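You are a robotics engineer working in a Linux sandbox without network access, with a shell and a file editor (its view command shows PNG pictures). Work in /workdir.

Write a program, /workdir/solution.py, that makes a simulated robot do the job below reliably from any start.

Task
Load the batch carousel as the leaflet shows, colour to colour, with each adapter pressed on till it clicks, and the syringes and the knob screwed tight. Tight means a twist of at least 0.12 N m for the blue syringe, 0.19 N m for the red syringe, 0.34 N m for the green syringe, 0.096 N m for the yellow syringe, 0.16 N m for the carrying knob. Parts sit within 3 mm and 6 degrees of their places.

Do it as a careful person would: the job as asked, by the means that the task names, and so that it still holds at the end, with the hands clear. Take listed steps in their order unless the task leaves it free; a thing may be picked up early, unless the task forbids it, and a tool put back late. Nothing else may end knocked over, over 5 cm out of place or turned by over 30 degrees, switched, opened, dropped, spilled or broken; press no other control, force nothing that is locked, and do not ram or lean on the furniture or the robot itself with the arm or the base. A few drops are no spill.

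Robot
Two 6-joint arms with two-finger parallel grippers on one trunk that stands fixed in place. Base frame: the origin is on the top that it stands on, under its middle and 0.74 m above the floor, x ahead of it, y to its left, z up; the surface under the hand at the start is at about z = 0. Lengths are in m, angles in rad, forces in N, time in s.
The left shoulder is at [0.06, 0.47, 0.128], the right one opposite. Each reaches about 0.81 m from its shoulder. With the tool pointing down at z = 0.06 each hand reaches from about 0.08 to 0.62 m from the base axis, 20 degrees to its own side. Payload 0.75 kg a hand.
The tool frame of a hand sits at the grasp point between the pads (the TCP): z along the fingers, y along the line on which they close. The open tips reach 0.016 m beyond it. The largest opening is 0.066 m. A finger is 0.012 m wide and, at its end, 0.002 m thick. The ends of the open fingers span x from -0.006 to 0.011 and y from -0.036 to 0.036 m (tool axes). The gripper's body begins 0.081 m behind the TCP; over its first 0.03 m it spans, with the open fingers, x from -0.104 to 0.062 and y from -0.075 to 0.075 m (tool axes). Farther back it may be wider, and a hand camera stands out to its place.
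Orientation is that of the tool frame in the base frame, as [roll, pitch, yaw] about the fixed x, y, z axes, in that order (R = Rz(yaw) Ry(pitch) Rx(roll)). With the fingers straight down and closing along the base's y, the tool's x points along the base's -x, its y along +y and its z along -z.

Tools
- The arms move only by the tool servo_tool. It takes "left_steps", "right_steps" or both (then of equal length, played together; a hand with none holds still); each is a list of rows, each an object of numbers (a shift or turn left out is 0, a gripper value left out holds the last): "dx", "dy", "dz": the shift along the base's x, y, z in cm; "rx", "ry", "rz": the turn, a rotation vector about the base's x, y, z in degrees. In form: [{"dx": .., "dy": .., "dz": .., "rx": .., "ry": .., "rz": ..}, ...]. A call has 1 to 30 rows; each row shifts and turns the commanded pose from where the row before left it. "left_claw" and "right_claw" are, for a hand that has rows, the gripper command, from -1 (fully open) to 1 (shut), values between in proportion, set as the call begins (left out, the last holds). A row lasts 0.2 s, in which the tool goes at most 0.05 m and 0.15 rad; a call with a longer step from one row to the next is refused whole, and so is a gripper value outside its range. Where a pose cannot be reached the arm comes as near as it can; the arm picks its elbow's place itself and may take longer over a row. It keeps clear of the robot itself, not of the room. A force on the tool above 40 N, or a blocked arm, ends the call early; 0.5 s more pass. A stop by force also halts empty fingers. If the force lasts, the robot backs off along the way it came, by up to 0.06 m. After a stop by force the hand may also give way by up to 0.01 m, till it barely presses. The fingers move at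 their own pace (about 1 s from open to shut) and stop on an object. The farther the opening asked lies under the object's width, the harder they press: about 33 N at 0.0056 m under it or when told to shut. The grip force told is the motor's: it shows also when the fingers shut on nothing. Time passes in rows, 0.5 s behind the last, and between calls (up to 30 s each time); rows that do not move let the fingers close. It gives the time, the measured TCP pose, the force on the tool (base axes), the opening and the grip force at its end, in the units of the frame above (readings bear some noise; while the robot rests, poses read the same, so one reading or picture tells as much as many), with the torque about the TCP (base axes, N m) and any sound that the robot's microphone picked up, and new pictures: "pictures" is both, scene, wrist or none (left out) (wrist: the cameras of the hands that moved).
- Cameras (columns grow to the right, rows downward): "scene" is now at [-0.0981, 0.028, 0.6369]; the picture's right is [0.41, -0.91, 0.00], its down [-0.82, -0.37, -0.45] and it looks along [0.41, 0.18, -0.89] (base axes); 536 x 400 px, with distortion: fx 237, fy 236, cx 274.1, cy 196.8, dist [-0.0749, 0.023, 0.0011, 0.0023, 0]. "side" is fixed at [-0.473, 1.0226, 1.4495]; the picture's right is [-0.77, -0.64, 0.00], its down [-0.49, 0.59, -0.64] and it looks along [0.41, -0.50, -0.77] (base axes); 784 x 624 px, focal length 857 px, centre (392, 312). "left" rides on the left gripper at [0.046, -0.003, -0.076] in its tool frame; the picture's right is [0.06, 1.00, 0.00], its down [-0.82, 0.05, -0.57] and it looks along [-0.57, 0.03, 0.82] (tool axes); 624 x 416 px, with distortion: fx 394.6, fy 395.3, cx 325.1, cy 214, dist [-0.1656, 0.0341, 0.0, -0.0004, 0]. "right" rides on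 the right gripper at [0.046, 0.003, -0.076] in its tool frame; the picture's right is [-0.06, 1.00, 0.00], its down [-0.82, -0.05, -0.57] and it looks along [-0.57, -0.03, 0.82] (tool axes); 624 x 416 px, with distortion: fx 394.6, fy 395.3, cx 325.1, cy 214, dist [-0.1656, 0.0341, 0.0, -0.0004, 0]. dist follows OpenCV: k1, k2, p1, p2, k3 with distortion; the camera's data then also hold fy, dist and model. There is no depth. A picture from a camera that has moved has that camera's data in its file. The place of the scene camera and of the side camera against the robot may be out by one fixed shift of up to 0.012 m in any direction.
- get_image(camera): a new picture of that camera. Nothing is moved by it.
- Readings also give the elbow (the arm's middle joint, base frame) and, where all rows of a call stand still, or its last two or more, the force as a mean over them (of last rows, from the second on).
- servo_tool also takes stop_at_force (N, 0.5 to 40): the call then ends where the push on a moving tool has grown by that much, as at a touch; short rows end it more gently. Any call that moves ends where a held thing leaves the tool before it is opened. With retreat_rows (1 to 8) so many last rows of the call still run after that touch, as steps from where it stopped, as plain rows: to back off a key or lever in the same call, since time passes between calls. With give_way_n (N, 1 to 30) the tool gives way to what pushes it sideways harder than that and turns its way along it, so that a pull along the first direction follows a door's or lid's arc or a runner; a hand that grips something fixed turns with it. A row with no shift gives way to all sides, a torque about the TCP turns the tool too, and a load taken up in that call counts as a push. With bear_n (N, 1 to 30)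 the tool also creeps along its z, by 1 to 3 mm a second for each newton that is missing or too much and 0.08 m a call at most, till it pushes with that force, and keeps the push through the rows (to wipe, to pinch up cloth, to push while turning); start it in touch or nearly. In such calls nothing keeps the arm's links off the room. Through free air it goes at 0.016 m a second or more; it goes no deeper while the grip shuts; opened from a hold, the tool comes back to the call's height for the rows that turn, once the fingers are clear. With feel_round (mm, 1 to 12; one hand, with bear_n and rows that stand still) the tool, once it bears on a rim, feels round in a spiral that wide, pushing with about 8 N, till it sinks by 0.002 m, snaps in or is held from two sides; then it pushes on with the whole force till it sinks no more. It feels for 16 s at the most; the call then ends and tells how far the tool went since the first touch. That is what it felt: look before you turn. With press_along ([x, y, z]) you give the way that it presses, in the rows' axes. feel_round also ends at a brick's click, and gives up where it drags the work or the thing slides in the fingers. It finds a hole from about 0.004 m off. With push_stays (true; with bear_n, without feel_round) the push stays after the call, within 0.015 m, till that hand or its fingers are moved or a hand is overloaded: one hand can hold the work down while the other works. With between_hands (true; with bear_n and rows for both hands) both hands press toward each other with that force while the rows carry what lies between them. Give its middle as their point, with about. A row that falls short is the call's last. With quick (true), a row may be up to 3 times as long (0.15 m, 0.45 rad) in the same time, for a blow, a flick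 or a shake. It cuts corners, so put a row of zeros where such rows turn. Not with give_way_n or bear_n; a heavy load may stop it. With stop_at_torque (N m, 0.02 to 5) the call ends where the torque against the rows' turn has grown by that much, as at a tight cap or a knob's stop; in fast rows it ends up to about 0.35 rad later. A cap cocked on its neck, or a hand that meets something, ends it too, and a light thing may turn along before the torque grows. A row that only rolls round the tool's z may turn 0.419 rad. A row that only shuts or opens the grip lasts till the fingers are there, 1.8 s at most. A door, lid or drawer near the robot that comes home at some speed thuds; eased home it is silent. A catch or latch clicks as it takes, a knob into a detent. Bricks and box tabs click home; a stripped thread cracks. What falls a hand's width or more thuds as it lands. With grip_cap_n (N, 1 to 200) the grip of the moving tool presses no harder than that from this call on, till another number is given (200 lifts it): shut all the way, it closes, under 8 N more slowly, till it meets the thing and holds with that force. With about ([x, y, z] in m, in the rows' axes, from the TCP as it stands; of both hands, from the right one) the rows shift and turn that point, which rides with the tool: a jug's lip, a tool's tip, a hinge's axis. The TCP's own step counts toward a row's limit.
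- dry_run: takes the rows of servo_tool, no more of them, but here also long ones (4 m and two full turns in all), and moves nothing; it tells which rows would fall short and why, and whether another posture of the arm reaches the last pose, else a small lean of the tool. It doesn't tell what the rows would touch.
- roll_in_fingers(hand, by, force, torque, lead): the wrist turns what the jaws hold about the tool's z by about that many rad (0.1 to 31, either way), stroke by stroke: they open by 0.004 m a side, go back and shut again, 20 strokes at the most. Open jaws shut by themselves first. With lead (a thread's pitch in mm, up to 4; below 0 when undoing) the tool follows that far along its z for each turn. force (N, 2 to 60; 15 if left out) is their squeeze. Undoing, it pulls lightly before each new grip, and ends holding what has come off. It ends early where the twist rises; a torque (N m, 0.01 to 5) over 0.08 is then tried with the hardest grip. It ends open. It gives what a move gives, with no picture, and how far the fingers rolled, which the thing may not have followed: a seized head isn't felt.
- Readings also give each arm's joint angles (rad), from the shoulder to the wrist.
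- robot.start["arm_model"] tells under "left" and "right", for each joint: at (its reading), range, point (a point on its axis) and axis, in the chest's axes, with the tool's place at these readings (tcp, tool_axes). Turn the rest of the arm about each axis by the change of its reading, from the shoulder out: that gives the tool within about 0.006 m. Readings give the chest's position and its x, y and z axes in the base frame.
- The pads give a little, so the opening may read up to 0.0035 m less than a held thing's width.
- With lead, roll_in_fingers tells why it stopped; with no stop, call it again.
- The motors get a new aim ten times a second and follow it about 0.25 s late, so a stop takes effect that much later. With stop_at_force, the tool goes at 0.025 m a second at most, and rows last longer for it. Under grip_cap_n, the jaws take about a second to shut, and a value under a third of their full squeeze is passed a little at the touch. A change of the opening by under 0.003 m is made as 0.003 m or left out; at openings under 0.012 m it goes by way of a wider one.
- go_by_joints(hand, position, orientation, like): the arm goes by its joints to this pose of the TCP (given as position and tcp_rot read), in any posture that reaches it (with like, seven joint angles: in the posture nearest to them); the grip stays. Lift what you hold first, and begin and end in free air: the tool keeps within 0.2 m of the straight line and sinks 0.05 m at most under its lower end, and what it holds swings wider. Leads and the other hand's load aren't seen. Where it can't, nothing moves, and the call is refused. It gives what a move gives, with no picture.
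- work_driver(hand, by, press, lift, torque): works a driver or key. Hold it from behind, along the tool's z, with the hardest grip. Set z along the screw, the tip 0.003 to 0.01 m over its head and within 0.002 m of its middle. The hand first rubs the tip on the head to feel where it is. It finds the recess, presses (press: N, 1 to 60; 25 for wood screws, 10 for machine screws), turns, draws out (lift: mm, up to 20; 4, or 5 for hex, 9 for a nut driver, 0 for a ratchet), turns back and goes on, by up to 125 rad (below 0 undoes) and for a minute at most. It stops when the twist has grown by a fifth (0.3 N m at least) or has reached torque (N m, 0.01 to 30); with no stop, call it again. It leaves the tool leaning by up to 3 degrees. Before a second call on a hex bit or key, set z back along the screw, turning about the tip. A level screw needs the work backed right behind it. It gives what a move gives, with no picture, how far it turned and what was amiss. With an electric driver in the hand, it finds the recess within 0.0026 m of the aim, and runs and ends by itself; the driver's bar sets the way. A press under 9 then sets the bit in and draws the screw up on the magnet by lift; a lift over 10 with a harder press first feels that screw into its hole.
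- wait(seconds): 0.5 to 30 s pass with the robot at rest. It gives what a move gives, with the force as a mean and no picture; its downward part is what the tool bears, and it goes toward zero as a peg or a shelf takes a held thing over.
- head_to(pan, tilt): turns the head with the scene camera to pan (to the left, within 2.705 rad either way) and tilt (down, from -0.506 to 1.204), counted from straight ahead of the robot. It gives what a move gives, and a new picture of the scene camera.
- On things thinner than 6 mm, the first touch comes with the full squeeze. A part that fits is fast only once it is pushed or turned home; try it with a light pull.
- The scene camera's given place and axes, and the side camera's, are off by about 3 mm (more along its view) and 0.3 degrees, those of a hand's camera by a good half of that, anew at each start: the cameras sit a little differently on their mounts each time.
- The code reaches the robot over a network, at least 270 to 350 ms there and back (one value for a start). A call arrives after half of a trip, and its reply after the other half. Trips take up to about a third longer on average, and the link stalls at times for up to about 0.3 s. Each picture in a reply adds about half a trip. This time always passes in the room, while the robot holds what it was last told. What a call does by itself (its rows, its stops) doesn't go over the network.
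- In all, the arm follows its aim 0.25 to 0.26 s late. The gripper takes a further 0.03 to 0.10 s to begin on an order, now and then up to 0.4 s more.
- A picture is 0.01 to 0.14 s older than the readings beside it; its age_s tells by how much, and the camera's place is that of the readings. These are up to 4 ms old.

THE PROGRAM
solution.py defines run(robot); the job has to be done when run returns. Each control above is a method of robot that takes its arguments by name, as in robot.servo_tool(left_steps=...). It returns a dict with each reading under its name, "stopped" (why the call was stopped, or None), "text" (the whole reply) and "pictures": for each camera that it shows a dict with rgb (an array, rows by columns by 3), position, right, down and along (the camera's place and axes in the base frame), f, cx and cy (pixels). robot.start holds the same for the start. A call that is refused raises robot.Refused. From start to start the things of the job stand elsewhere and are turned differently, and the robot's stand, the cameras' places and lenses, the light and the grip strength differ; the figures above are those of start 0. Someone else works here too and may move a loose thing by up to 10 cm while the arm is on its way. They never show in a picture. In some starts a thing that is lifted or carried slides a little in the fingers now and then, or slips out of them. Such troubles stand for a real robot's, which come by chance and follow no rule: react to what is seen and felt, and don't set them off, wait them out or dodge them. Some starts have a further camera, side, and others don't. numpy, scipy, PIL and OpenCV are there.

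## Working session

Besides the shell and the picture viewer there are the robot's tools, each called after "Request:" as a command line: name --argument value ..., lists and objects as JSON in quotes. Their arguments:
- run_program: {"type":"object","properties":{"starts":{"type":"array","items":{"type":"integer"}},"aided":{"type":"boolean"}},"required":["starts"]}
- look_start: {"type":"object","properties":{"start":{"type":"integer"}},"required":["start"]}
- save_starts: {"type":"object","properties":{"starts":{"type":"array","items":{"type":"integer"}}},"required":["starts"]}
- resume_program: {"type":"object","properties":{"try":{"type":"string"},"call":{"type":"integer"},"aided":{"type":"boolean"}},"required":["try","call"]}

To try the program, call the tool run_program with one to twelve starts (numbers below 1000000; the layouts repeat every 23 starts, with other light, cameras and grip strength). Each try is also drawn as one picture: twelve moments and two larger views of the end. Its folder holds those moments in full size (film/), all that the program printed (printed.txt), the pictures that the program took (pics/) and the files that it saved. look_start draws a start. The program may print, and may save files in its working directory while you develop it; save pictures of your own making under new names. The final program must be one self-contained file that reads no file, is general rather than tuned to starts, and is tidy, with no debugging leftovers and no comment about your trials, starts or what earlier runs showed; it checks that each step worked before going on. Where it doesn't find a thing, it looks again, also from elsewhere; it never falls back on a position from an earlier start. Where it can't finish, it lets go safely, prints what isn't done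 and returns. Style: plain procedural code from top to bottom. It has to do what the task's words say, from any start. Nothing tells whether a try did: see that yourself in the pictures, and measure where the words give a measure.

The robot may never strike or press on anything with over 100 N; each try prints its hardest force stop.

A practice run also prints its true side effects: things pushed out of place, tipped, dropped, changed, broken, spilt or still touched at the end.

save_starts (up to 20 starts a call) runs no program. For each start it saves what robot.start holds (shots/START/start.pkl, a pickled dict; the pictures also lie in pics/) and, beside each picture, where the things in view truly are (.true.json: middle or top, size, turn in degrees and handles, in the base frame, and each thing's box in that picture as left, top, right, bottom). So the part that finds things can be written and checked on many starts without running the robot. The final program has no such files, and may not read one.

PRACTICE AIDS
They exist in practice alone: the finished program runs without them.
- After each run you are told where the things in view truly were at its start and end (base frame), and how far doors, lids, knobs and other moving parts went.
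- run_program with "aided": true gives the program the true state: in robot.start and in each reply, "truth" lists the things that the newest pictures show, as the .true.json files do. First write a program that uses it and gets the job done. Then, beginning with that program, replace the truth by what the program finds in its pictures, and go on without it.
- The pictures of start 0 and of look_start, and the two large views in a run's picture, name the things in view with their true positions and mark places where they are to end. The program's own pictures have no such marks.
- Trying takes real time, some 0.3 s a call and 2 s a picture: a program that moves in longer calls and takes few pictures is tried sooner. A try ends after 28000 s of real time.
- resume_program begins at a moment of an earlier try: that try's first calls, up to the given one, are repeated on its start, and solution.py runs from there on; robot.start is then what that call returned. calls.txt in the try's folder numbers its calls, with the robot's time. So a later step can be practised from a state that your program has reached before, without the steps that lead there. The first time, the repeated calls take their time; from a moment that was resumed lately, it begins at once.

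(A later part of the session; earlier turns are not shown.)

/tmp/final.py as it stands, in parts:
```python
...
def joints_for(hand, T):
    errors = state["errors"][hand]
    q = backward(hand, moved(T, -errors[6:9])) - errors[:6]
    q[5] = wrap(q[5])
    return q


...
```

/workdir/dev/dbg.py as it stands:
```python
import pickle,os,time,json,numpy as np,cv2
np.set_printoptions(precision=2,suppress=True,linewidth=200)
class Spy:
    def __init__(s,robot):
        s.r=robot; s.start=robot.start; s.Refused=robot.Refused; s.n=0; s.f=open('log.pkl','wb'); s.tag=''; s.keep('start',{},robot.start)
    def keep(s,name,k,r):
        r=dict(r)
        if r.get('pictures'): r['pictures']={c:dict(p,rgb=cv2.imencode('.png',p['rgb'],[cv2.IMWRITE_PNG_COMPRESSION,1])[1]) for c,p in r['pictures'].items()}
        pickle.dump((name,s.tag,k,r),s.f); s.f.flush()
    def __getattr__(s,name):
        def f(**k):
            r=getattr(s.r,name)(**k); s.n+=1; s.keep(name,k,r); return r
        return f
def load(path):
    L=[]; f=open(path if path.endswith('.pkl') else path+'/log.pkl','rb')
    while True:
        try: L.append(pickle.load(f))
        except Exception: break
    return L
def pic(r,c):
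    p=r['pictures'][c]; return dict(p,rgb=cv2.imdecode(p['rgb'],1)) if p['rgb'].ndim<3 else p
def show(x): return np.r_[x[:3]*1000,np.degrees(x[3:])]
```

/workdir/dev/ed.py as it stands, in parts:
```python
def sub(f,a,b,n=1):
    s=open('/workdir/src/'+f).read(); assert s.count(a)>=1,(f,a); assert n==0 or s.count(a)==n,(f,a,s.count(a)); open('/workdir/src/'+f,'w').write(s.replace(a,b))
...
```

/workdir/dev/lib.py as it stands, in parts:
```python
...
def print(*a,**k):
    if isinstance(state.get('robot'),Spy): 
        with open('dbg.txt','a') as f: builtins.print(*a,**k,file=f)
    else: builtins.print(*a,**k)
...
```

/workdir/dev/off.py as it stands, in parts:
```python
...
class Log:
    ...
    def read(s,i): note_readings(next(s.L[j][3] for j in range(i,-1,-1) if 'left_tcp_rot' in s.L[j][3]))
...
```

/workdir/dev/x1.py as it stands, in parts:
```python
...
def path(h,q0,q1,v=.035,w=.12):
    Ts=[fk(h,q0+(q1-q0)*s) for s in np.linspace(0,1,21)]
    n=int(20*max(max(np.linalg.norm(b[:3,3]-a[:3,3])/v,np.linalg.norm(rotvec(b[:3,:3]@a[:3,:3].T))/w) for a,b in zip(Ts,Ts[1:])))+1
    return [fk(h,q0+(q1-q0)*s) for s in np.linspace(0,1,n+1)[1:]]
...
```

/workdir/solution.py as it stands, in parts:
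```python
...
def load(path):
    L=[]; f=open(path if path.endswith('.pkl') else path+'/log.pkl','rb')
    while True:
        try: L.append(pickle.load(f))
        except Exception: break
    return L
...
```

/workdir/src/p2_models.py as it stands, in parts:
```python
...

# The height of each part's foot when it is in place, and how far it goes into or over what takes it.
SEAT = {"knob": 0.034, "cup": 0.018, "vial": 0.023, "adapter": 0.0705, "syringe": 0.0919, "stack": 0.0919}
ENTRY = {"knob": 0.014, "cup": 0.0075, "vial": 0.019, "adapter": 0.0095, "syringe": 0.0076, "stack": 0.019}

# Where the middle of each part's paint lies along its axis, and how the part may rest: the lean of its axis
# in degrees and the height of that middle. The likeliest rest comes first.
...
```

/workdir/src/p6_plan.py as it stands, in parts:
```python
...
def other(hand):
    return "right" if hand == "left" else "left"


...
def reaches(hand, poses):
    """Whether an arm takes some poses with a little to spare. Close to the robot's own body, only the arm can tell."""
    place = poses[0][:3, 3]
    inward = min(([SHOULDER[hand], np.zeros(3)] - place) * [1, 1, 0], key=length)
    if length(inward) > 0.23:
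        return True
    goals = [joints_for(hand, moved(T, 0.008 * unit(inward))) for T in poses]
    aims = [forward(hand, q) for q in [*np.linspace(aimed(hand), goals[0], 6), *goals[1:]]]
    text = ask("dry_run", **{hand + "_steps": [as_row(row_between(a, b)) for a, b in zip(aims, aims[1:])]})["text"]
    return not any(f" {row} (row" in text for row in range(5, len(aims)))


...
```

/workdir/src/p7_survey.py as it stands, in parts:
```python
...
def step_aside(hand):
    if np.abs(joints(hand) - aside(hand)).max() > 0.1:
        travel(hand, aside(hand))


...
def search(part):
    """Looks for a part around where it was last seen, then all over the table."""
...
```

```bash
cd /workdir; cat src/p5*.py; cat dev/lib.py dev/off.py dev/build.py dev/ed.py; cat dev/u6.py
```

```text
# ---------------------------------------------------------------- finding things in pictures

def colour_mask(image, c):
    """Where a picture shows one of the four paints."""
    tint = image - image.mean(-1, keepdims=True)
    strength = length(tint)
    return (tint @ unit(TINT[c]) > 0.93 * strength) & (strength > 0.28 * image.mean(-1) + 6)


def on_level(view, pixels, height):
    """Where lines of sight meet a level."""
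    sights, eye = rays(view, pixels) @ view["pose"][:3, :3].T, view["pose"][:3, 3]
    return eye + sights * (height - eye[2]) / np.minimum(sights[..., 2:], -1e-3)


def find_carousel(view, filled):
    """The carousel's pose from its four rings anywhere in a picture, or None; some rings may be filled."""
    cell, xs, ys = 0.003, np.arange(-0.1, 0.8, 0.003), np.arange(-0.6, 0.8, 0.003)
    places = np.stack(np.broadcast_arrays(xs[:, None], ys[None], PLATE_TOP + 0.005), -1)
    plan = sample(view["image"], project(view, apply(inv(view["pose"]), places)))
    radius = np.hypot(*np.mgrid[-12:13, -12:13]) * cell
    ring, hole = np.abs(radius - 0.025) < 0.003, radius < 0.016
    rings = {colour: cv2.filter2D(colour_mask(plan, c).astype(np.float32), -1,
                                  ring / ring.sum() - hole / hole.sum() * (colour not in filled))
             for colour, c in COLOURS.items()}
    best, pose = 0.0, None
    for yaw in np.radians(np.arange(0, 360, 4)):
        score = sum(np.roll(np.maximum(rings[colour], 0), -np.rint(rot_z(yaw) @ ring_place(colour) / cell)[:2].astype(int),
                            (0, 1)) for colour in COLOURS)
        if score.max() > best:
            i, j = np.unravel_index(score.argmax(), score.shape)
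            best, pose = score.max(), frame(rot_z(yaw), [xs[i], ys[j], 0])
    state["dbg"] = best  #DBG
    return pose if best > 1.1 else None


def resting_pose(kind, middle, yaw, lean):
    """The pose of a part that has its paint's middle at a point and leans toward a heading."""
    R = rot_z(yaw) @ rot_y(lean)
    return frame(R, middle - MIDDLE[kind] * R[:, 2])


def middle_of(kind, pose):
    return apply(pose, UP * MIDDLE[kind])


def share_in_sight(view, kind, pose):
    """How much of a part lies within the picture and not behind the fingers."""
    pixels = project(view, apply(inv(view["pose"]) @ pose, skin_of(kind)[::5]))
    inside = (pixels > 3).all(1) & (pixels < np.array(view["free"].shape[::-1]) - 4).all(1)
    return (inside & (sample(view["free"], pixels) > 3)).mean()


def share_painted(view, kind, colour, pose, others):
    """Of the pixels that would show a part's paint only if it is there, the share that does."""
    points, c = apply(inv(view["pose"]) @ pose, skin_of(kind)), COLOURS.get(colour, BLACK)
    with_it, without = (cast_rays(points / points[:, 2:], placed(inv(view["pose"]), bodies))[1] == c
                        for bodies in (others + placed(pose, bodies_of(kind, colour)), others))
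    pixels = project(view, points)
    telling = with_it & ~without & (sample(view["free"], pixels) > 3)
    return (colour_mask(sample(view["image"], pixels), c) & telling).sum() / max(telling.sum(), 20)


def shifted_onto(view, bodies, pose, middle, reach):
    """A pose shifted on its middle's level so that the outline lies best on the picture, and the contrast along it."""
    camera = inv(view["pose"])
    turn, contrast = best_turn(view, placed(camera @ pose, bodies), len(bodies), reach)
    return moved(pose, on_level(view, project(view, apply(turn @ camera, middle)), middle[2]) - middle), contrast


def fit_resting(view, kind, colour, pose, others, give):
    """Fits a resting part to a picture; it may be higher or lower by about `give`, and slope if it is lying."""
    turns = [20 * give, 20 * give, 0.1] if 0.02 < lean_of(pose) < 3.12 else [0, 0, 0]
    return fit_pose(view, bodies_of(kind, colour), pose, frame(None, middle_of(kind, pose)),
                    [0.005, 0.005, give, *turns], others, NEAR)


def blobs(view, c):
    """Middles of the patches of a paint, or of black."""
    if c == BLACK:
        dark = view["image"].max(2) < 0.5 * np.median(view["image"][view["free"] > 0])
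        mask = dark & (np.ptp(view["image"], axis=2) < 12) & (view["free"] > 3)
    else:
        mask = colour_mask(view["image"], c)
    mask = cv2.morphologyEx(mask.astype(np.uint8), cv2.MORPH_OPEN, np.ones((4, 4)))
    density = cv2.GaussianBlur(mask.astype(np.float32), (0, 0), 7)
    density += cv2.GaussianBlur(density, (0, 0), 10) / 10
    peaks = (density == cv2.dilate(density, np.ones((21, 21)))) & (density > 0.25)
    return np.argwhere(peaks)[:, ::-1].astype(float)


def explain(view, pixel, colour, rests, others):
    """The part, of (kind, lean, height) rests, that best explains a patch of paint: its quality, kind and pose."""
    guesses = [(0.0, None, None)]
    for kind, lean, height in rests:
        middle = on_level(view, pixel, height)
        poses = [resting_pose(kind, middle, yaw, np.radians(lean)) for yaw in (angles(20) if lean % 180 else [0])]
        tries = [shifted_onto(view, bodies_of(kind, colour), pose, middle, 9 if lean % 180 else 15)
                 for pose in poses if share_in_sight(view, kind, pose) > 0.7]
        for pose, _ in sorted(tries, key=lambda t: -t[1])[:2]:
            pose, quality, count = fit_resting(view, kind, colour, pose, others, 0.001 if lean % 180 else 0.0002)
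            guesses.append((quality * share_in_sight(view, kind, pose) * min(count / 25, 1), kind, pose))
    return max(guesses, key=lambda guess: guess[0])


def features(view):
    """Lines of sight of a picture's distinct spots, in the room's axes, with their descriptions."""
    grey = np.clip(view["image"].mean(2), 0, 255).astype(np.uint8)
    spots, looks = cv2.SIFT_create(contrastThreshold=0.02).detectAndCompute(grey, (view["free"] > 6).astype(np.uint8))
    sights = unit(rays(view, np.array([spot.pt for spot in spots]).reshape(-1, 2)) @ view["pose"][:3, :3].T)
    return view["pose"][:3, 3], sights, looks


def triangulate(first, second):
    """Points that two pictures' features have in common."""
    (a, u, look_a), (b, v, look_b) = first, second
    if min(len(u), len(v)) < 2:
        return np.zeros((0, 3))
    pairs = np.array([(m.queryIdx, m.trainIdx) for m, n in cv2.BFMatcher().knnMatch(look_a, look_b, k=2)
                      if m.distance < 0.75 * n.distance], int).reshape(-1, 2)
    u, v = u[pairs[:, 0]], v[pairs[:, 1]]
    across = np.cross(u, v)
    square = np.maximum((across ** 2).sum(1), 1e-9)
    s, t = (np.cross(b - a, v) * across).sum(1) / square, (np.cross(b - a, u) * across).sum(1) / square
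    good = (np.abs(unit(across) @ (b - a)) < 0.003) & (square > 0.01) & (np.minimum(s, t) > 0.15) & (s < 0.8)
    return (a + s[:, None] * u)[good]


def upright_things(points):
    """Points on the leaflets, filled in from the planes that many seen points lie in, and on other tall things."""
    points, filled, random = points[points[:, 2] > 0.03], [], np.random.default_rng(0)
    while len(points) > 60:
        triples = points[random.integers(len(points), size=(600, 3))]
        normals = unit(np.cross(triples[:, 1] - triples[:, 0], triples[:, 2] - triples[:, 0]))
        within = np.abs(points @ normals.T - (triples[:, 0] * normals).sum(1)) < 0.005
        within &= (np.abs(normals[:, 2]) < 0.7) & (length(normals) > 0.5)
        chosen = within[:, within.sum(0).argmax()]
        board = densest_group(points[chosen])
        if len(board) < 60:
            break
        centre = board.mean(0)
        normal = np.linalg.svd(board - centre, full_matrices=False)[2][2]
        across = unit(np.cross(UP, normal))
        slope = np.cross(normal, across)
        u, v = (board - centre) @ across, (board - centre) @ slope
        filled += [centre + a * across + b * slope for a in np.arange(u.min() - 0.02, u.max() + 0.025, 0.008)
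                   for b in np.arange(-centre[2] / slope[2], v.max() + 0.025, 0.008)]
        points = points[~chosen]
    points = points[points[:, 2] > 0.065]
    crowded = (cdist(points, points) < 0.02).sum(1) > 5
    return np.vstack([np.reshape(filled, (-1, 3)), points[crowded]])


def densest_group(points):
    """The points that hang together with the most crowded one."""
    near = cdist(points, points) < 0.045
    near &= near.sum(1) > 4
    group = near[near.sum(1).argmax()] if len(points) else np.zeros(0, bool)
    for _ in range(20):
        group = near[group].any(0)
    return points[group]


import sys,glob; sys.path.insert(0,'/workdir/dev')
from dbg import *
import builtins,traceback
for _f in sorted(glob.glob('/workdir/src/p[1-9]*.py')): exec(compile(open(_f).read(),_f,'exec'))
job_run=run; del run
def mounts(L):
    state.setdefault('heard',''); note_readings(L[0][3]); state['mount']={h:inv(told_pose(h))@make_view(pic(L[0][3],h))['pose'] for h in SHOULDER}
def view_of(r,h,errors=None,opening=.066):
    v=make_view(pic(r,h))
    if h=='scene': return v
    errors=np.zeros(15) if errors is None else errors
    v['mount']=state['mount'][h]; v['joints']=backward(h,v['pose']@inv(v['mount']))
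    v['pose']=camera_pose(h,v,errors); v['in_tool']=small(errors[9:])@v['mount']; v['free']=distance_from_fingers(v,opening)
    return v
def draw(view,bodies,use=None,sc=2,im=None,col=(255,0,255)):
    if im is None: im=cv2.resize(np.clip(view['image'],0,255).astype(np.uint8)[:,:,::-1],None,fx=sc,fy=sc,interpolation=cv2.INTER_CUBIC).copy()
    if bodies:
        for p in edges(view,bodies,use or len(bodies))['pixels']:
            cv2.circle(im,(int(((p[0]+.5)*sc-.5)*16),int(((p[1]+.5)*sc-.5)*16)),12,col,-1,cv2.LINE_AA,4)
    return im
def tag(t):
    if 'robot' in state: state['robot'].tag=t
def keep(): pickle.dump({k:v for k,v in state.items() if k not in('robot','log')},open(f'state_{state["robot"].n}.pkl','wb'))
def resume(robot,p):
    state.update(pickle.load(open('/workdir/runs/'+p+'.pkl','rb'))); state['robot']=Spy(robot); state['robot'].n=int(p.split('_')[-1]); state['troubles']=[]
def named(n): return next(p for p in state['parts'] if p['name']==n)
def print(*a,**k):
    if isinstance(state.get('robot'),Spy): 
        with open('dbg.txt','a') as f: builtins.print(*a,**k,file=f)
    else: builtins.print(*a,**k)
def summary():
    builtins.print('left over',[p['name'] for p in state['parts'] if not p['done']],'cpu',round(time.process_time()),'MB',__import__('resource').getrusage(0).ru_maxrss//1024,'troubles',[t[:70] for t in state['troubles']])
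_attempt=attempt
def attempt(*a):
    if len(state["troubles"])>state.get("most",16): raise KeyError("too many troubles")
    return _attempt(*a)
_ask=ask
def ask(c,**k):
    if state['reading'].get('time',0)>state.get('longest',3300): raise KeyError('too long')
    return _ask(c,**k)
def whole(robot):
    state['troubles']=[]
    try: job_run(Spy(robot))
    except Exception: builtins.print(traceback.format_exc()[-500:])
    summary()
def rest(robot,p):
    resume(robot,p)
    try:
        load_carousel()
        for h in SHOULDER: attempt(put_away,h)
    except Exception: builtins.print(traceback.format_exc()[-500:])
    summary()
from lib import *
class Log:
    """lazy log: pictures are read on demand"""
    def __init__(s,d):
        s.d=d if '/' in d else '/workdir/runs/'+d; s.f=open(s.d+'/log.pkl','rb'); s.pos=[]; s.L=[]
        while True:
            p=s.f.tell()
            try: n,t,k,r=pickle.load(s.f)
            except Exception: break
            s.pos.append(p); r=dict(r); r['pictures']={c:None for c in (r.get('pictures') or {})}; s.L.append((n,t,k,r))
    def full(s,i): s.f.seek(s.pos[i]); return pickle.load(s.f)[3]
    def __getitem__(s,i): return s.L[i]
    def __len__(s): return len(s.L)
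    def at(s,i):
        ns=[int(f.split('_')[-1][:-4]) for f in glob.glob(s.d+'/state_*.pkl')]; n=max([x for x in ns if x<=i] or [min(ns)])
        state.update(pickle.load(open(f'{s.d}/state_{n}.pkl','rb')))
        state['mount']={h:small(np.mean(state['mounts'][h],axis=0)) for h in SHOULDER}; s.read(i)
    def read(s,i): note_readings(next(s.L[j][3] for j in range(i,-1,-1) if 'left_tcp_rot' in s.L[j][3]))
    def view(s,i):
        s.read(i); h=s.L[i][2]['camera']; v=view_of(s.full(i),h,state['errors'][h],width(h)); state['joints'][h]=v['joints']; v['hand']=h; return v
    def shots(s,a,b,t=''): return [i for i in range(a,min(b,len(s))) if s.L[i][0]=='get_image' and t in s.L[i][1]]
def crop(im,view,point,size,sc):
    c=(project(view,apply(inv(view['pose']),point))*sc).astype(int); im=np.pad(im,((size,size),(size,size),(0,0))); c=np.clip(c,0,[im.shape[1]-2*size,im.shape[0]-2*size])
    return im[c[1]+size//2:c[1]+size//2+size,c[0]+size//2:c[0]+size//2+size].copy()
def label(im,t): cv2.putText(im,t,(3,14),0,0.5,(0,255,255),1); return im
def sheet(ims,cols,f='/workdir/v/a.png'):
    while len(ims)%cols: ims.append(ims[0]*0)
    cv2.imwrite(f,np.vstack([np.hstack(ims[r:r+cols]) for r in range(0,len(ims),cols)]))
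import sys,glob,re
# build.py final | debug
parts=[open(f).read().strip('\n') for f in sorted(glob.glob('/workdir/src/p[1-9]*.py'))]
s='\n\n\n'.join(parts)+'\n'
if sys.argv[1]=='final':
    s=''.join(l for l in s.splitlines(True) if not l.rstrip().endswith('#DBG'))
    s=re.sub(r'\n{4,}','\n\n\n',s)
else:
    lib=open('/workdir/dev/lib.py').read(); lib=lib[lib.index('job_run=run'):]
    s+='\n\nimport builtins,traceback\n'+open('/workdir/dev/dbg.py').read()+lib+'\ndef run(robot): whole(robot)\n'
open(sys.argv[2] if len(sys.argv)>2 else '/workdir/solution.py','w').write(s); compile(s,'s','exec'); print(len(s.splitlines()),'lines')
def sub(f,a,b,n=1):
    s=open('/workdir/src/'+f).read(); assert s.count(a)>=1,(f,a); assert n==0 or s.count(a)==n,(f,a,s.count(a)); open('/workdir/src/'+f,'w').write(s.replace(a,b))
def block(f,start,end,new):
    s=open('/workdir/src/'+f).read(); i=s.index(start); j=s.index(end,i+1) if end else len(s); open('/workdir/src/'+f,'w').write(s[:i]+new+s[j:])
from off import *
ims=[]
for s in (49,51,58,65):
    L=Log(f'036_start{s}'); i=L.shots(60,120,'over knob')[0]; L.at(i); v=L.view(i); k=named('knob'); P=k['pose']; B=bodies_of('knob',None)
    S,c=shifted_onto(v,B,P,middle_of('knob',P),18); S9,c9=shifted_onto(v,B,P,middle_of('knob',P),9)
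    print(s,((S[:3,3]-P[:3,3])*1000).round(1),round(c,1),((S9[:3,3]-P[:3,3])*1000).round(1),round(c9,1),[ (round(fit_resting(v,'knob',None,X,known_bodies(k),g)[1],2)) for X in (P,S,S9) for g in (0.003,0.001)])
    im=draw(v,placed(inv(v['pose'])@P,B),sc=2.5); im=draw(v,placed(inv(v['pose'])@S,B),sc=2.5,im=im,col=(0,255,0))
    ims.append(crop(im,v,apply(P,UP*0.033),450,2.5))
sheet(ims,4)
```

```bash
cd /workdir/runs; for s in 46 47 49 51 53 54 57 58 60 62 64 65; do echo "== $s"; awk '/^knob/{f=1} /cup [0-9]/{f=0} f' 036_start$s/dbg.txt | grep -E "entered|lowered|held|bottomed|errs" | cut -c1-110 | head -9; done
```

```text
== 46
   held [-0.7  0.2 -5.3  0.   6.4  0.9] 0.55 0.85 183 width 0.0168 33.2
   held [-0.1  0.   0.1  0.   0.   0.1] 0.72 0.72 200 width 0.0168 33.3
   held [1.  0.8 0.2 0.1 0.5 0. ] 0.88 0.85 137 width 0.0283 32.6
   held [-0.1  0.  -0.1 -0.  -0.3 -0. ] 0.91 0.76 123 width 0.0283 33.3
   entered [-0.2  0.3  9.6] [2.6, -3.4, 0.8] 
   lowered [0.4 0.5 6.5] [-2.1, 1.7, 4.2]  105
   errs [1.8 1.2 1.2 1.  0.6]
   bottomed 6 -7.0 186
== 47
   held [ 0.6  0.3 -1.1  0.1  0.   0. ] 0.72 0.72 185 width 0.0189 32.9
   held [-0.1 -0.1  0.2  0.   0.2  0. ] 0.71 0.57 187 width 0.0189 32.9
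   held [ 0.7  0.5  1.  -0.   0.2  0. ] 0.69 0.73 131 width 0.028 33.1
   held [ 0.1 -0.  -0.3 -0.2  0.3  0. ] 0.86 0.91 113 width 0.028 32.9
   entered [ 3.   2.7 13.2] [4.6, -4.0, 6.5] 
   held [-0.1 -0.  -0.1 -0.2 -0.   0. ] 0.95 0.95 113 width 0.028 32.9
   held [-0.  -0.1  0.1 -0.1  0.   0. ] 0.91 0.91 113 width 0.028 33.2
   entered [ 1.9  1.6 12.7] [2.6, -3.0, 3.4] 
   held [-0.1 -0.   0.1 -0.1 -0.3  0. ] 0.85 0.89 112 width 0.028 33.1
== 49
== 51
   held [ 0.6  0.3 -0.7  0.   0.1  0.1] 0.72 0.73 226 width 0.0156 32.9
   held [ 0.3  0.7 -1.1  0.   0.8  0.7] 0.8 0.91 215 width 0.0178 33.2
   held [-0.2 -0.1  0.5 -0.   0.2 -0.1] 0.72 0.74 194 width 0.0178 32.5
   held [-0.   0.2 -0.5  0.   0.2  0. ] 0.9 0.89 136 width 0.0283 33.3
   held [-0.1  0.  -0.  -0.  -0.3 -0. ] 0.88 0.9 120 width 0.0283 33.1
   entered [ 2.7  1.7 12.8] [1.4, -1.3, 3.3] 
   held [ 0.3  0.  -0.2  0.2 -2.7  0. ] 0.75 0.86 118 width 0.0283 32.9
   held [ 0.  0.  0. -0. -0. -0.] 0.88 0.89 106 width 0.0283 32.7
   entered [ 3.   0.7 12.8] [4.7, -5.1, 6.8] 
== 53
   held [-0.1 -0.1 -0.7  0.  -0.1  0.3] 0.87 0.87 254 width 0.0155 33.2
   held [ 0.1 -0.   0.   0.  -0.1  0. ] 0.91 0.9 259 width 0.0155 32.5
   held [ 0.7  0.7  0.5  1.3 -1.1  0. ] 0.59 0.74 129 width 0.0284 32.6
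   held [-0.   0.1  0.1  0.1 -0.3 -0. ] 0.85 0.89 117 width 0.0281 32.7
   entered [-0.4 -0.7  7.4] [-0.6, 0.5, -0.1] 
   lowered [ 0.8 -0.4  6.5] [-0.9, -0.4, 0.3]  99
   errs [0.9 1.5 0.8 1.3 1.4 1.3 0.7]
   errs [0.9 1.2 1.5 1.6 1.2 0.2]
   errs [0.8 1.1 1.4 0.9 1.9 0.2]
== 54
   held [ 0.3  0.2 -0.6 -0.  -0.1 -0.2] 0.74 0.79 194 width 0.0189 33.4
   held [ 0.2  0.8 -0.2 -0.  -0.   0. ] 0.83 0.83 223 width 0.0189 33.0
   errs [1.6 2.3 1.8 1.6 1.5 1.4]
   held [-0.2  0.7 -0.5 -0.   0.1  0.1] 0.84 0.85 225 width 0.0189 33.3
   held [-0.3  0.3 -0.2 -0.   0.1 -0.1] 0.81 0.81 224 width 0.0189 32.9
   held [ 0.   0.2 -0.6  0.   0.3 -0.1] 0.79 0.79 229 width 0.0189 33.3
   held [-0.1  0.6 -0.2 -0.   0.1 -0. ] 0.81 0.82 210 width 0.0177 33.0
   held [-0.1  0.5 -0.1 -0.   0.2 -0.1] 0.83 0.81 204 width 0.0177 33.3
   held [-0.1  0.5  0.2 -0.   0.  -0.2] 0.77 0.83 205 width 0.0177 33.6
== 57
   held [ 0.5 -0.1 -0.7  0.1 -0.2  0.1] 0.76 0.84 207 width 0.0155 33.7
   held [ 0.1  0.  -0.5 -0.1 -1.9 -0.3] 0.75 0.85 239 width 0.0155 32.9
   held [ 0.2  0.9  0.6 -0.2 -0.1 -0. ] 0.88 0.86 139 width 0.0284 33.0
   held [-0.  -0.1 -0.   0.  -0.2  0. ] 0.87 0.85 118 width 0.0284 32.8
   entered [0.2 0.9 7. ] [1.0, -1.5, -0.2] 
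   lowered [-0.4  0.5  6.7] [2.6, -4.5, 4.6]  122
   bottomed 6 1.0 192
== 58
   errs [2.8 2.5 2.4 2.2 1.8 1.5]
   held [-0.5  0.  -1.2 -0.   0.2 -0.1] 0.79 0.78 177 width 0.0151 32.8
   held [-0.   0.2  0.2 -0.   0.1 -0.1] 0.68 0.75 218 width 0.0151 33.3
   held [-1.1 -0.3 -0.1  0.2 -0.1  0. ] 0.83 0.84 133 width 0.0286 33.2
   held [ 0.1 -0.  -0.1  0.1 -0.3 -0. ] 0.89 0.87 120 width 0.0286 32.9
   entered [-3.1 -2.2 12.6] [-1.9, 0.3, 0.7] 
   held [ 0.2  0.  -0.1 -0.4 -2.9 -0. ] 0.77 0.88 108 width 0.0286 32.6
   held [-0.4 -0.1 -0.2  0.   0.2  0. ] 0.78 0.76 128 width 0.0278 33.0
   held [ 0.5  0.1 -0.8 -0.   0.3 -0.1] 0.75 0.81 216 width 0.019 33.3
== 60
   errs [2.4 2.3 2.4 2.7 2.6 2.7 2.7]
   held [ 1.   0.6 -1.2  0.1 -0.   0.1] 0.63 0.59 213 width 0.0162 33.0
   held [-0.  -0.   0.4  0.2  0.   0.2] 0.7 0.75 197 width 0.0162 33.4
   held [ 1.2 -0.1  0.1 -0.2 -0.   0. ] 0.82 0.69 132 width 0.0279 33.2
   held [-0.1  0.  -0.  -0.1 -0.2  0. ] 0.87 0.79 122 width 0.0279 32.1
   entered [-0.4 -0.3  9.4] [0.7, -1.3, 0.5] 
   lowered [-0.2  1.   6.6] [-2.0, 2.7, 3.3]  107
   bottomed 6 16.0 185
== 62
the right arm was stopped: stopped in row 6 (right hand): the held thing left the tool; the commanded pose is 
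== 64
   held [ 0.   2.1 -0.7  0.3  0.   0.1] 0.79 0.8 170 width 0.0189 32.9
   held [-0.1  0.1  0.4  0.1 -0.   0.1] 0.79 0.79 191 width 0.0189 33.0
   held [ 0.9  0.5 -0.4  0.2 -0.   0. ] 0.88 0.88 133 width 0.0279 32.6
   held [-0.1  0.1 -0.  -0.1 -0.4 -0. ] 0.85 0.88 120 width 0.0279 32.8
   errs [0.9 1.9 2.  0.9 1.  1.2 1.2]
   entered [-0.2 -0.   9.5] [-3.7, 4.1, 0.7] 
   lowered [0.3 0.8 6.4] [-5.8, 8.0, -0.4]  109
   errs [1.8 1.9 1.7 1.  1.1 0.8]
   errs [2.2 1.4 1.6 2.  1.  0.8]
== 65
   held [-0.4 -0.4 -0.8 -0.  -0.4  0.3] 0.72 0.76 270 width 0.0156 32.5
   held [-1.3  0.1  1.1 -0.  -1.1  1.4] 0.53 0.73 229 width 0.0167 33.0
   held [-1.1  0.7  1.3 -0.  -0.4  1.7] 0.41 0.7 220 width 0.0163 32.5
   held [-1.2  0.1  0.6 -0.  -0.4  0.7] 0.68 0.76 242 width 0.0167 33.1
   held [-1.4  0.5  0.7 -0.  -0.5  1.7] 0.49 0.76 241 width 0.0167 33.0
   held [-0.9 -0.2  0.8  0.  -0.4 -0. ] 0.71 0.72 226 width 0.0163 33.3
   held [-1.2  0.3  1.2 -0.  -1.1  1.5] 0.54 0.71 229 width 0.0167 33.0
   held [-1.6  0.7  0.8 -0.  -0.9  1.9] 0.43 0.67 214 width 0.0163 33.0
   held [-1.1 -0.6  0.4  0.  -0.2 -0.1] 0.75 0.77 240 width 0.0167 32.6
```

```bash
cd /workdir/runs; awk '/^blue syringe/{f=1} /^(red|green|yellow) syringe/{f=0} f' 036_start60/dbg.txt | cut -c1-140 | head -50; grep -h "left over" 036_start*/printed.txt | cut -c1-20 | head -0; grep -ho "cpu [0-9]*" 036_start*/printed.txt | tr '\n' ' '
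```

```text
blue syringe 968 1956
   see blue syringe [ 1.1 -3.8  7.9] 17.6 90.0 0.82 279
   see blue syringe [-2.2  0.5  2.2] 19.8 89.0 1.0 115
   see blue syringe [ 0.9 -0.1 -1. ] 18.9 88.0 0.89 222
   pick right cost 2.13 slant 15.0 open 31 975
   see blue syringe [-0.3  0.1 -0.2] 18.6 89.0 0.81 297
   held [-0.6 -0.2  0.7  0.  -0.5  0. ] 0.62 0.63 301 width 0.0155 32.7
   meet [263. -24. 227.] [145.  45.] 0.72 983
   held [-0.   0.   0.2  0.  -0.1 -0.1] 0.58 0.58 277 width 0.0155 33.1
   air [-1.7  0.7 -0.9  0.1  0.2 -0. ] 0.39 172
   air [ 0.4 -0.4 -1.   0.5  0.   0. ] 0.43 225
   held [ 1.4  0.6 -5.1 -0.6 -0.2 -0. ] 0.44 0.55 172 width 0.0164 33.4
   detour left 3 0.13 [214.  28.]
   held [ 0.2 -0.3 -0.6  0.2 -0.2  0. ] 0.53 0.53 145 width 0.016 33.3
   carousel [-0.1  0.2 -0. ] [1.0] 114
   host [ 0.1 -0.2  0.1] 0.84 50
   entered [ 4.6  3.5 12.1] [3.5, -5.1, 19.9] snap
the blue syringe stands on the rim
blue syringe 1005 2045
   held [-0.2 -0.1 -2.4 -0.2 -5.4 -0. ] 0.3 0.57 125 width 0.0153 32.8
   meet [281. -63. 237.] [87. 52.] 0.27 1006
   detour left 3 0.46 [ 36. 203.]
   held [-0.4 -0.1  0.4 -0.3 -0.3 -0. ] 0.6 0.6 139 width 0.0151 33.0
   air [ 1.3  2.5 -1.4 -0.   0.2 -3. ] 0.28 257
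the right hand does not see the blue syringe in the left hand
blue syringe 1014 2063
   held [-0.  -0.2 -0.2 -0.1 -0.3 -0. ] 0.61 0.61 138 width 0.0151 33.1
   meet [317. -42. 208.] [74. 50.] 0.27 1015
   held [-0.1  0.  -0.   0.  -0.5  0. ] 0.54 0.54 134 width 0.0151 33.0
   air [ 0.3  1.4  3.2 -0.   0.2 -3.5] 0.23 245
the right hand does not see the blue syringe in the left hand
blue syringe 1022 2080
   held [ 0.   0.  -0.1  0.  -0.3  0. ] 0.55 0.54 130 width 0.0151 33.0
   meet [202.  14. 145.] [104.  13.] 0.28 1023
   held [ 0.1 -0.  -0.5 -0.  -0.3  0. ] 0.63 0.63 136 width 0.0151 33.0
   air [ 1.  -0.2  1.2  0.  -0.   0.5] 0.19 127
the right hand does not see the blue syringe in the left hand
blue syringe 1030 2099
   held [ 0.1 -0.  -0.2 -0.1 -0.1 -0. ] 0.63 0.65 136 width 0.0151 33.1
   meet [233. -64. 188.] [80. 37.] 0.3 1031
   held [ 0.  -0.  -0.  -0.1 -0.2 -0. ] 0.55 0.54 136 width 0.0151 32.8
   air [-4.6 -2.2  5.4  0.  -0.4  3.5] 0.45 137
   air [-1.8 -0.   0.4  0.  -0.   0.4] 0.49 175
   held [-0.4  0.4 -2.1  0.  -2.4 -0.3] 0.47 0.55 142 width 0.0153 32.9
   meet [242. -52. 163.] [80. 34.] 0.3 1046
   held [ 0.   0.   0.   0.  -0.  -0.1] 0.55 0.55 143 width 0.0151 32.9
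   air [-0.6 -1.2  2.1  1.7  1.5  0. ] 0.53 173
   air [ 0.4  0.  -0.1 -0.   0.2  0. ] 0.55 221
   held [ 0.2 -0.4 -0.1  0.1  0.1  0. ] 0.77 0.77 184 width 0.0155 32.6
   detour left 3 0.42 [238.  28.]
cpu 136 cpu 141 cpu 334 cpu 147 cpu 165 cpu 212 cpu 165 cpu 127 cpu 152 cpu 229 cpu 134 cpu 162 
```

```bash
cd /workdir; cat > dev/v1.py <<'E'
import re,glob
for f in sorted(glob.glob('/workdir/runs/03[56]_start*/dbg.txt')):
    L=open(f).read().split('\n'); cur=None
    for i,l in enumerate(L):
        m=re.match(r'(\w+ \w+|knob) (\d+) \d+$',l)
        if m: cur=m.group(1); n=m.group(2); first=True
        if cur and 'syringe' in cur and l.startswith('   entered') and first:
            first=False
            H=[x for x in L[max(0,i-9):i] if x.startswith('   held') or x.startswith('   air')]
            if any('foot' in x for x in L[i-9:i]): continue
            g=lambda x: ' '.join(re.search(r'\[(.*?)\]',x).group(1).split()[:5:2])+' q'+'/'.join(x.split(']')[1].split()[:2])
            print(f[14:25],cur[:4],n,'|',' | '.join(g(x) for x in H[-3:]),H[-1].split()[-2],'|',l.split(']')[0][11:])
E
python3 dev/v1.py
```

```text
035_start16 gree 851 | 0.5 -0.5 0.9 q0.44/224 | 0.4 -3.8 0.3 q0.58/0.63 | 0. -0. 0.1 q0.65/0.61 0.0151 | [2.6 3.8 9.5
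035_start16 gree 900 | 0.3 0.2 -0.1 q0.57/222 | 0.6 0.8 0.1 q0.68/0.68 | 0. -0.2 -0.1 q0.62/0.61 0.0157 | [1.6 0.2 5.4
035_start16 yell 1084 | -0.2 0.5 -0.8 q0.5/219 | -0.3 1.4 0. q0.66/0.66 | -0. 0. 0. q0.72/0.72 0.0157 | [1.7 1.9 5. 
035_start16 red  1190 | 0.5 0.2 -0.3 q0.5/224 | -0.6 1. -0. q0.68/0.68 | -0. 0. 0. q0.7/0.71 0.0157 | [0.2 0.9 5.4
036_start46 gree 575 | 0.3 -0.1 -0.3 q0.47/215 | -0.7 1. -0.1 q0.61/0.62 | -0. -0. 0. q0.78/0.78 0.0157 | [2.1 1.  5.6
036_start46 gree 615 | -0.1 0.1 -0.1 q0.74/0.75 | 0.1 -0.1 -0. q0.77/0.76 0.0157 | [0.8 0.7 5.4
036_start46 yell 761 | -0. -0.4 -0.1 q0.5/219 | 0.1 0.6 -0.1 q0.84/0.84 | -0. 0. -0. q0.77/0.76 0.0157 | [2.  1.3 5. 
036_start46 red  851 | 0.2 -0.3 -0.2 q0.5/217 | 0.1 0.5 0. q0.7/0.71 | -0.1 0.2 0.1 q0.82/0.83 0.0157 | [2.1 1.1 5.4
036_start46 blue 951 | 0.6 -0.3 -0.4 q0.45/219 | -0.7 0.9 0. q0.66/0.65 | -0. -0.2 0.2 q0.63/0.65 0.0164 | [1.7 1.1 5.5
036_start47 gree 624 | -0.1 0.2 -0.6 q0.47/208 | 1.1 1. 0.2 q0.61/0.62 | 0.2 -0.2 -0. q0.63/0.65 0.0157 | [1.1 1.9 5. 
036_start47 red  744 | 1. -0.5 -0.4 q0.5/208 | 1.7 1.5 0.1 q0.61/0.61 | -0.1 -0.1 0.1 q0.72/0.71 0.0157 | [0.9 1.5 5.4
036_start51 gree 1115 | 0.4 -0.5 -0.5 q0.4/221 | -0.4 -0.6 0.3 q0.39/0.41 | -0.4 -0.4 0.1 q0.51/0.55 0.0156 | [0.9 0.5 6.2
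036_start51 gree 1154 | -0.1 0.2 0. q0.49/0.5 | -0.1 0.1 0.1 q0.53/0.57 0.0156 | [-0.1 -0.6  6.1
036_start51 gree 1165 | 0.1 -0.1 0. q0.52/0.54 | -0.1 0.1 0.1 q0.46/0.48 0.0156 | [-0.1 -0.   5.7
036_start51 gree 1172 | -0. 0.1 0. q0.56/0.56 | -0.1 0.1 0. q0.53/0.52 0.0156 | [0.2 0.6 5.5
036_start51 red  1318 | -0.1 -0.2 -0.1 q0.56/224 | -0.6 0.2 -0.1 q0.72/0.71 | 0.1 -0.1 -0.1 q0.8/0.8 0.0156 | [1.  1.4 5.4
036_start51 yell 1428 | 0.2 0.1 -0.1 q0.47/221 | -0.3 0.1 0.2 q0.73/0.74 | -0.1 0.1 0.1 q0.88/0.88 0.0156 | [1.5 1.6 5.3
036_start51 blue 1526 | -0.2 -0.4 -0.2 q0.41/227 | -1.3 0.3 -0.1 q0.54/0.5 | -0. 0.1 0.1 q0.63/0.63 0.0156 | [1.3 1.2 5.5
036_start53 red  1785 | 0.3 0.1 -0.2 q0.47/220 | -0.1 0.5 0.1 q0.72/0.71 | 0. -0. -0. q0.71/0.7 0.0158 | [0.7 1.4 5.2
036_start53 yell 1931 | 0.1 -0. -0.3 q0.5/220 | 0.3 0.4 -0.1 q0.71/0.71 | 0.1 -0.1 0. q0.68/0.69 0.0158 | [0.3 1.7 5.1
036_start53 blue 2032 | -0.1 -0.6 -0.4 q0.45/223 | -0.8 -0. -0.2 q0.64/0.65 | 0.2 -0.3 -0.1 q0.77/0.77 0.0155 | [1.4 0.8 5.1
036_start53 gree 2193 | -0.3 -0.3 -0.2 q0.49/218 | 0.4 0.8 0. q0.57/0.58 | 0. -0.1 0. q0.71/0.71 0.0155 | [-0.   1.4  5.3
036_start57 blue 641 | 0.2 -0.7 0. q0.42/222 | -0.3 1.4 -0.2 q0.61/0.64 | 0.3 -0.5 -0.2 q0.67/0.67 0.0158 | [-1.1 -0.6  4.8
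036_start57 yell 1662 | 0.1 0.1 -0.1 q0.52/221 | 0. 0.7 0.3 q0.63/0.63 | -0.2 0.2 0.2 q0.72/0.72 0.0158 | [-1.8 -0.8  5.4
036_start57 red  1765 | 0.6 0.7 0.5 q0.55/220 | 0.5 1.7 0.2 q0.64/0.64 | -0. -0.1 0.1 q0.64/0.65 0.0158 | [-1.6 -0.8  4.8
036_start58 blue 1600 | 0.4 -0.2 -0.3 q0.5/214 | -0. 1.1 0.1 q0.7/0.71 | 0. -0.3 -0.1 q0.73/0.73 0.0159 | [ 0.4 -0.7  5.2
036_start58 red  1695 | -0.3 -0.2 -0.1 q0.55/215 | 0.4 -0.4 -0.1 q0.71/0.71 | 0. -0. -0. q0.75/0.76 0.0159 | [-2.9 -1.3  5.4
036_start58 yell 1800 | -0.2 0. -0.2 q0.49/218 | -0.3 0.6 -0.1 q0.7/0.69 | 0.1 -0. 0. q0.78/0.78 0.0156 | [-0.4 -1.2  5.5
036_start60 gree 624 | 0.5 -0.9 -0.3 q0.48/221 | 0.9 0.1 0.1 q0.59/0.6 | 0. -0.3 0.1 q0.69/0.68 0.0155 | [0.8 0.2 5.3
036_start60 yell 767 | 0.3 0.5 0. q0.53/220 | 0.1 0.4 0.2 q0.75/0.76 | -0. -0.1 0. q0.72/0.72 0.0158 | [1.7 0.6 5.6
036_start60 red  870 | -0.2 0.1 -0.1 q0.54/222 | -0.4 0.8 0.1 q0.69/0.69 | 0.1 -0.1 -0. q0.77/0.76 0.0158 | [2.4 1.4 5.2
036_start60 blue 968 | 0.4 -1. 0. q0.43/225 | 1.4 -5.1 -0.2 q0.44/0.55 | 0.2 -0.6 -0.2 q0.53/0.53 0.016 | [ 4.6  3.5 12.1
036_start60 blue 1030 | 0.4 -0.1 0.2 q0.55/221 | 0.2 -0.1 0.1 q0.77/0.77 | 0.2 -0.7 -0.1 q0.74/0.74 0.0155 | [1.4 0.4 5.2
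036_start62 gree 684 | -0.7 1. -1.2 q0.45/218 | 0.1 1.5 -1. q0.7/0.7 | 0.2 -0.4 -0.1 q0.62/0.62 0.0158 | [1.  2.1 5.3
036_start62 yell 875 | -0.2 -0.1 -0.2 q0.52/226 | -0.6 1.1 -0.1 q0.65/0.65 | 0.9 1.9 0.3 q0.62/0.69 0.0167 | [3.3 1.8 6.4
036_start62 yell 917 | -0.9 1. -0.2 q0.66/0.67 | -0. 0. 0. q0.66/0.66 0.0167 | [1.9 0.4 5.3
036_start62 red  983 | -0.1 0.9 -0.1 q0.52/225 | 0.6 1. 0.1 q0.66/0.66 | 0.1 -0.2 -0.1 q0.71/0.7 0.0158 | [0.9 0.4 5.3
036_start64 gree 709 | 0.6 -0.3 -0.2 q0.44/215 | 0.5 1. 0.1 q0.61/0.6 | -0.1 -0.1 0. q0.74/0.73 0.0155 | [ 1.  -0.6  5. 
036_start64 yell 865 | 0.2 0.1 -0.1 q0.5/218 | 0.9 0.9 0.1 q0.63/0.63 | 0. -0.2 -0.1 q0.65/0.65 0.0155 | [0.2 0.2 5.3
036_start64 red  961 | 0.2 -0. -0.1 q0.49/215 | 0.2 0.9 -0.1 q0.68/0.69 | -0.1 0.2 0.1 q0.84/0.83 0.0155 | [1.7 1.  5.4
036_start64 blue 1168 | -0.1 -0. -0.1 q0.46/222 | 1.1 0.9 0.1 q0.62/0.62 | 0.2 -0.4 -0. q0.68/0.68 0.0155 | [1.2 0.8 5.4
```

```bash
cd /workdir; cat dev/dbg.py; ls runs/036_start47 | head -50 | tr '\n' ' '; ls runs/036_start47/pics | wc -l; ls runs/036_start47/pics | sed -n '100,104p'; du -sh runs; df -h /workdir | tail -1; awk '/^yellow syringe/{f=1} f' runs/036_start47/dbg.txt | cut -c1-120 | head -24
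```

```text
import pickle,os,time,json,numpy as np,cv2
np.set_printoptions(precision=2,suppress=True,linewidth=200)
class Spy:
    def __init__(s,robot):
        s.r=robot; s.start=robot.start; s.Refused=robot.Refused; s.n=0; s.f=open('log.pkl','wb'); s.tag=''; s.keep('start',{},robot.start)
    def keep(s,name,k,r):
        r=dict(r)
        if r.get('pictures'): r['pictures']={c:dict(p,rgb=cv2.imencode('.png',p['rgb'],[cv2.IMWRITE_PNG_COMPRESSION,1])[1]) for c,p in r['pictures'].items()}
        pickle.dump((name,s.tag,k,r),s.f); s.f.flush()
    def __getattr__(s,name):
        def f(**k):
            r=getattr(s.r,name)(**k); s.n+=1; s.keep(name,k,r); return r
        return f
def load(path):
    L=[]; f=open(path if path.endswith('.pkl') else path+'/log.pkl','rb')
    while True:
        try: L.append(pickle.load(f))
        except Exception: break
    return L
def pic(r,c):
    p=r['pictures'][c]; return dict(p,rgb=cv2.imdecode(p['rgb'],1)) if p['rgb'].ndim<3 else p
def show(x): return np.r_[x[:3]*1000,np.degrees(x[3:])]
calls.txt dbg.txt film film.png log.pkl pics printed.txt solution.py state_100.pkl state_109.pkl state_121.pkl state_243.pkl state_271.pkl state_296.pkl state_321.pkl state_347.pkl state_372.pkl state_398.pkl state_424.pkl state_452.pkl state_478.pkl state_487.pkl state_496.pkl state_506.pkl state_520.pkl state_538.pkl state_556.pkl state_588.pkl state_611.pkl state_624.pkl state_67.pkl state_744.pkl state_855.pkl state_874.pkl state_882.pkl state_890.pkl state_898.pkl state_906.pkl state_914.pkl state_922.pkl 418
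165_left.png
180_left.json
180_left.png
199_left.json
199_left.png
4.4G	runs
/dev/vda        252G  5.9G   76G   8% /
yellow syringe 855 1981
   see yellow syringe [ 0.5 -1.9  3.2] 12.7 93.0 0.8 263
   pick right cost 0.05 slant 3.0 open 31 858
   see yellow syringe [ 0.1 -0.1 -0.1] 12.6 93.0 0.83 333
   held [ 0.5 -0.5 -0.1  0.  -0.   0. ] 0.1 0.06 339 width 0.015 33.5
   meet [330.  22. 189.] [94. 53.] 0.28 868
   held [ 0.3 -0.5  0.2  0.  -0.  -0. ] 0.07 0.08 337 width 0.015 33.1
   air [ 4.   0.   0.4 -0.  -0.1 -0. ] 0.08 142
the left hand does not see the yellow syringe in the right hand
yellow syringe 874 2026
   held [-0.8 -0.3  1.9 -0.   0.   0. ] 0.09 0.1 318 width 0.015 33.1
   meet [341. -25. 210.] [91. 54.] 0.27 875
   held [-0.5 -0.6  1.2 -0.  -0.  -0. ] 0.09 0.1 324 width 0.015 32.7
   air [-5.8 -1.3 -1.8 -1.2  0.1 -0. ] 0.08 177
the left hand does not see the yellow syringe in the right hand
yellow syringe 882 2045
   held [ 0.  -0.4  0.7 -0.  -0.   0. ] 0.07 0.08 321 width 0.015 33.1
   meet [225. -36. 182.] [133.  49.] 0.29 883
   held [ 0.4 -0.5  0.3  0.  -0.   0. ] 0.08 0.07 315 width 0.015 33.4
   air [-7.5  2.7 -2.  -0.2 -0.5 -0. ] 0.13 167
the left hand does not see the yellow syringe in the right hand
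yellow syringe 890 2067
   held [ 0.5 -0.3  0.2  0.  -0.1 -0. ] 0.08 0.08 311 width 0.015 33.5
   meet [344. -96. 229.] [91. 57.] 0.28 891
```

```bash
cd /workdir; cat > dev/replay.py <<'E'
"""replay.py RUN...: replays each step of a run with its own program, and saves the state before each picture"""
import sys,re,pickle,os,glob,copy,builtins
def one(d):
    d='/workdir/runs/'+d; G={}; exec(compile(open(d+'/solution.py').read(),'s','exec'),G); G['print']=lambda *a,**k:None
    f=open(d+'/log.pkl','rb'); pos=[]
    while True:
        p=f.tell()
        try: pickle.load(f)
        except Exception: break
        pos.append(p)
    class Off(BaseException): pass
    class Fake:
        class Refused(Exception): pass
        def __init__(s,n): s.n=n; s.tag=''
        def __getattr__(s,name):
            def call(**k):
                s.n+=1
                if s.n>=len(pos): raise Off()
                f.seek(pos[s.n]); nm,t,kk,r=pickle.load(f)
                if nm!=name: raise Off()
                if name=='get_image': out[s.n]=(s.tag,copy.deepcopy({k:v for k,v in G['state'].items() if k not in('robot','upright','reading')}))
                if r.get('pictures'): r['pictures']={c:G['pic'](r,c) for c in r['pictures']}
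                return r
            return call
    out={}; off=0
    for m in re.finditer(r'^(\w+ \w+|knob) (\d+) \d+$',open(d+'/dbg.txt').read(),re.M):
        n=int(m.group(2))
        if not os.path.exists(f'{d}/state_{n}.pkl'): continue
        S=G['state']; S.clear(); S.update(pickle.load(open(f'{d}/state_{n}.pkl','rb'))); S['robot']=Fake(n); S['longest']=1e9; S['most']=99
        try: G['attempt'](G['STEPS'][m.group(1).split()[-1]],G['named'](m.group(1)))
        except (Off,KeyError): off+=1
    pickle.dump(out,open(d+'/before.pkl','wb')); print(d,len(out),'off',off,flush=True)
for d in sys.argv[1:]: one(d)
E
export OMP_NUM_THREADS=1 OPENBLAS_NUM_THREADS=1
(python3 dev/replay.py 036_start{47,60,64,49,51,46} > /tmp/r1.txt 2>&1 &) ; (python3 dev/replay.py 036_start{62,58,65,54,57,53} > /tmp/r2.txt 2>&1 &) ; sleep 150; cat /tmp/r1.txt /tmp/r2.txt
```

```text
/workdir/runs/036_start47 174 off 0
```

```bash
cd /workdir; rm -rf old/src_d; cp -r src old/src_d; cd dev; cat > e1.py <<'E'
from ed import *
# rim table and local retries
sub('p2_models.py','''# The height of each part's foot when it is in place, and how far it goes into or over what takes it.
''','''# The height of each part's foot when it is in place, how far it goes into or over what takes it,
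# and how high over its seat it stays when it stands on the rim.
''')
sub('p2_models.py','''"syringe": 0.0076, "stack": 0.019}
''','''"syringe": 0.0076, "stack": 0.019}
RIM = {"knob": 0.0115, "cup": 0.0055, "vial": 0.017, "adapter": 0.011, "syringe": 0.0073, "stack": 0.017}
''')
sub('p6_plan.py','''        return True
    goals = [joints_for(hand, moved''','''        return True
    step_aside(other(hand))
    goals = [joints_for(hand, moved''')
E
python3 e1.py; sleep 200; cat /tmp/r1.txt /tmp/r2.txt; grep -h "^   entered" ../runs/036_start*/dbg.txt | wc -l
```

```text
/workdir/runs/036_start47 174 off 0
/workdir/runs/036_start60 199 off 0
/workdir/runs/036_start62 291 off 1
/workdir/runs/036_start58 177 off 0
253
```

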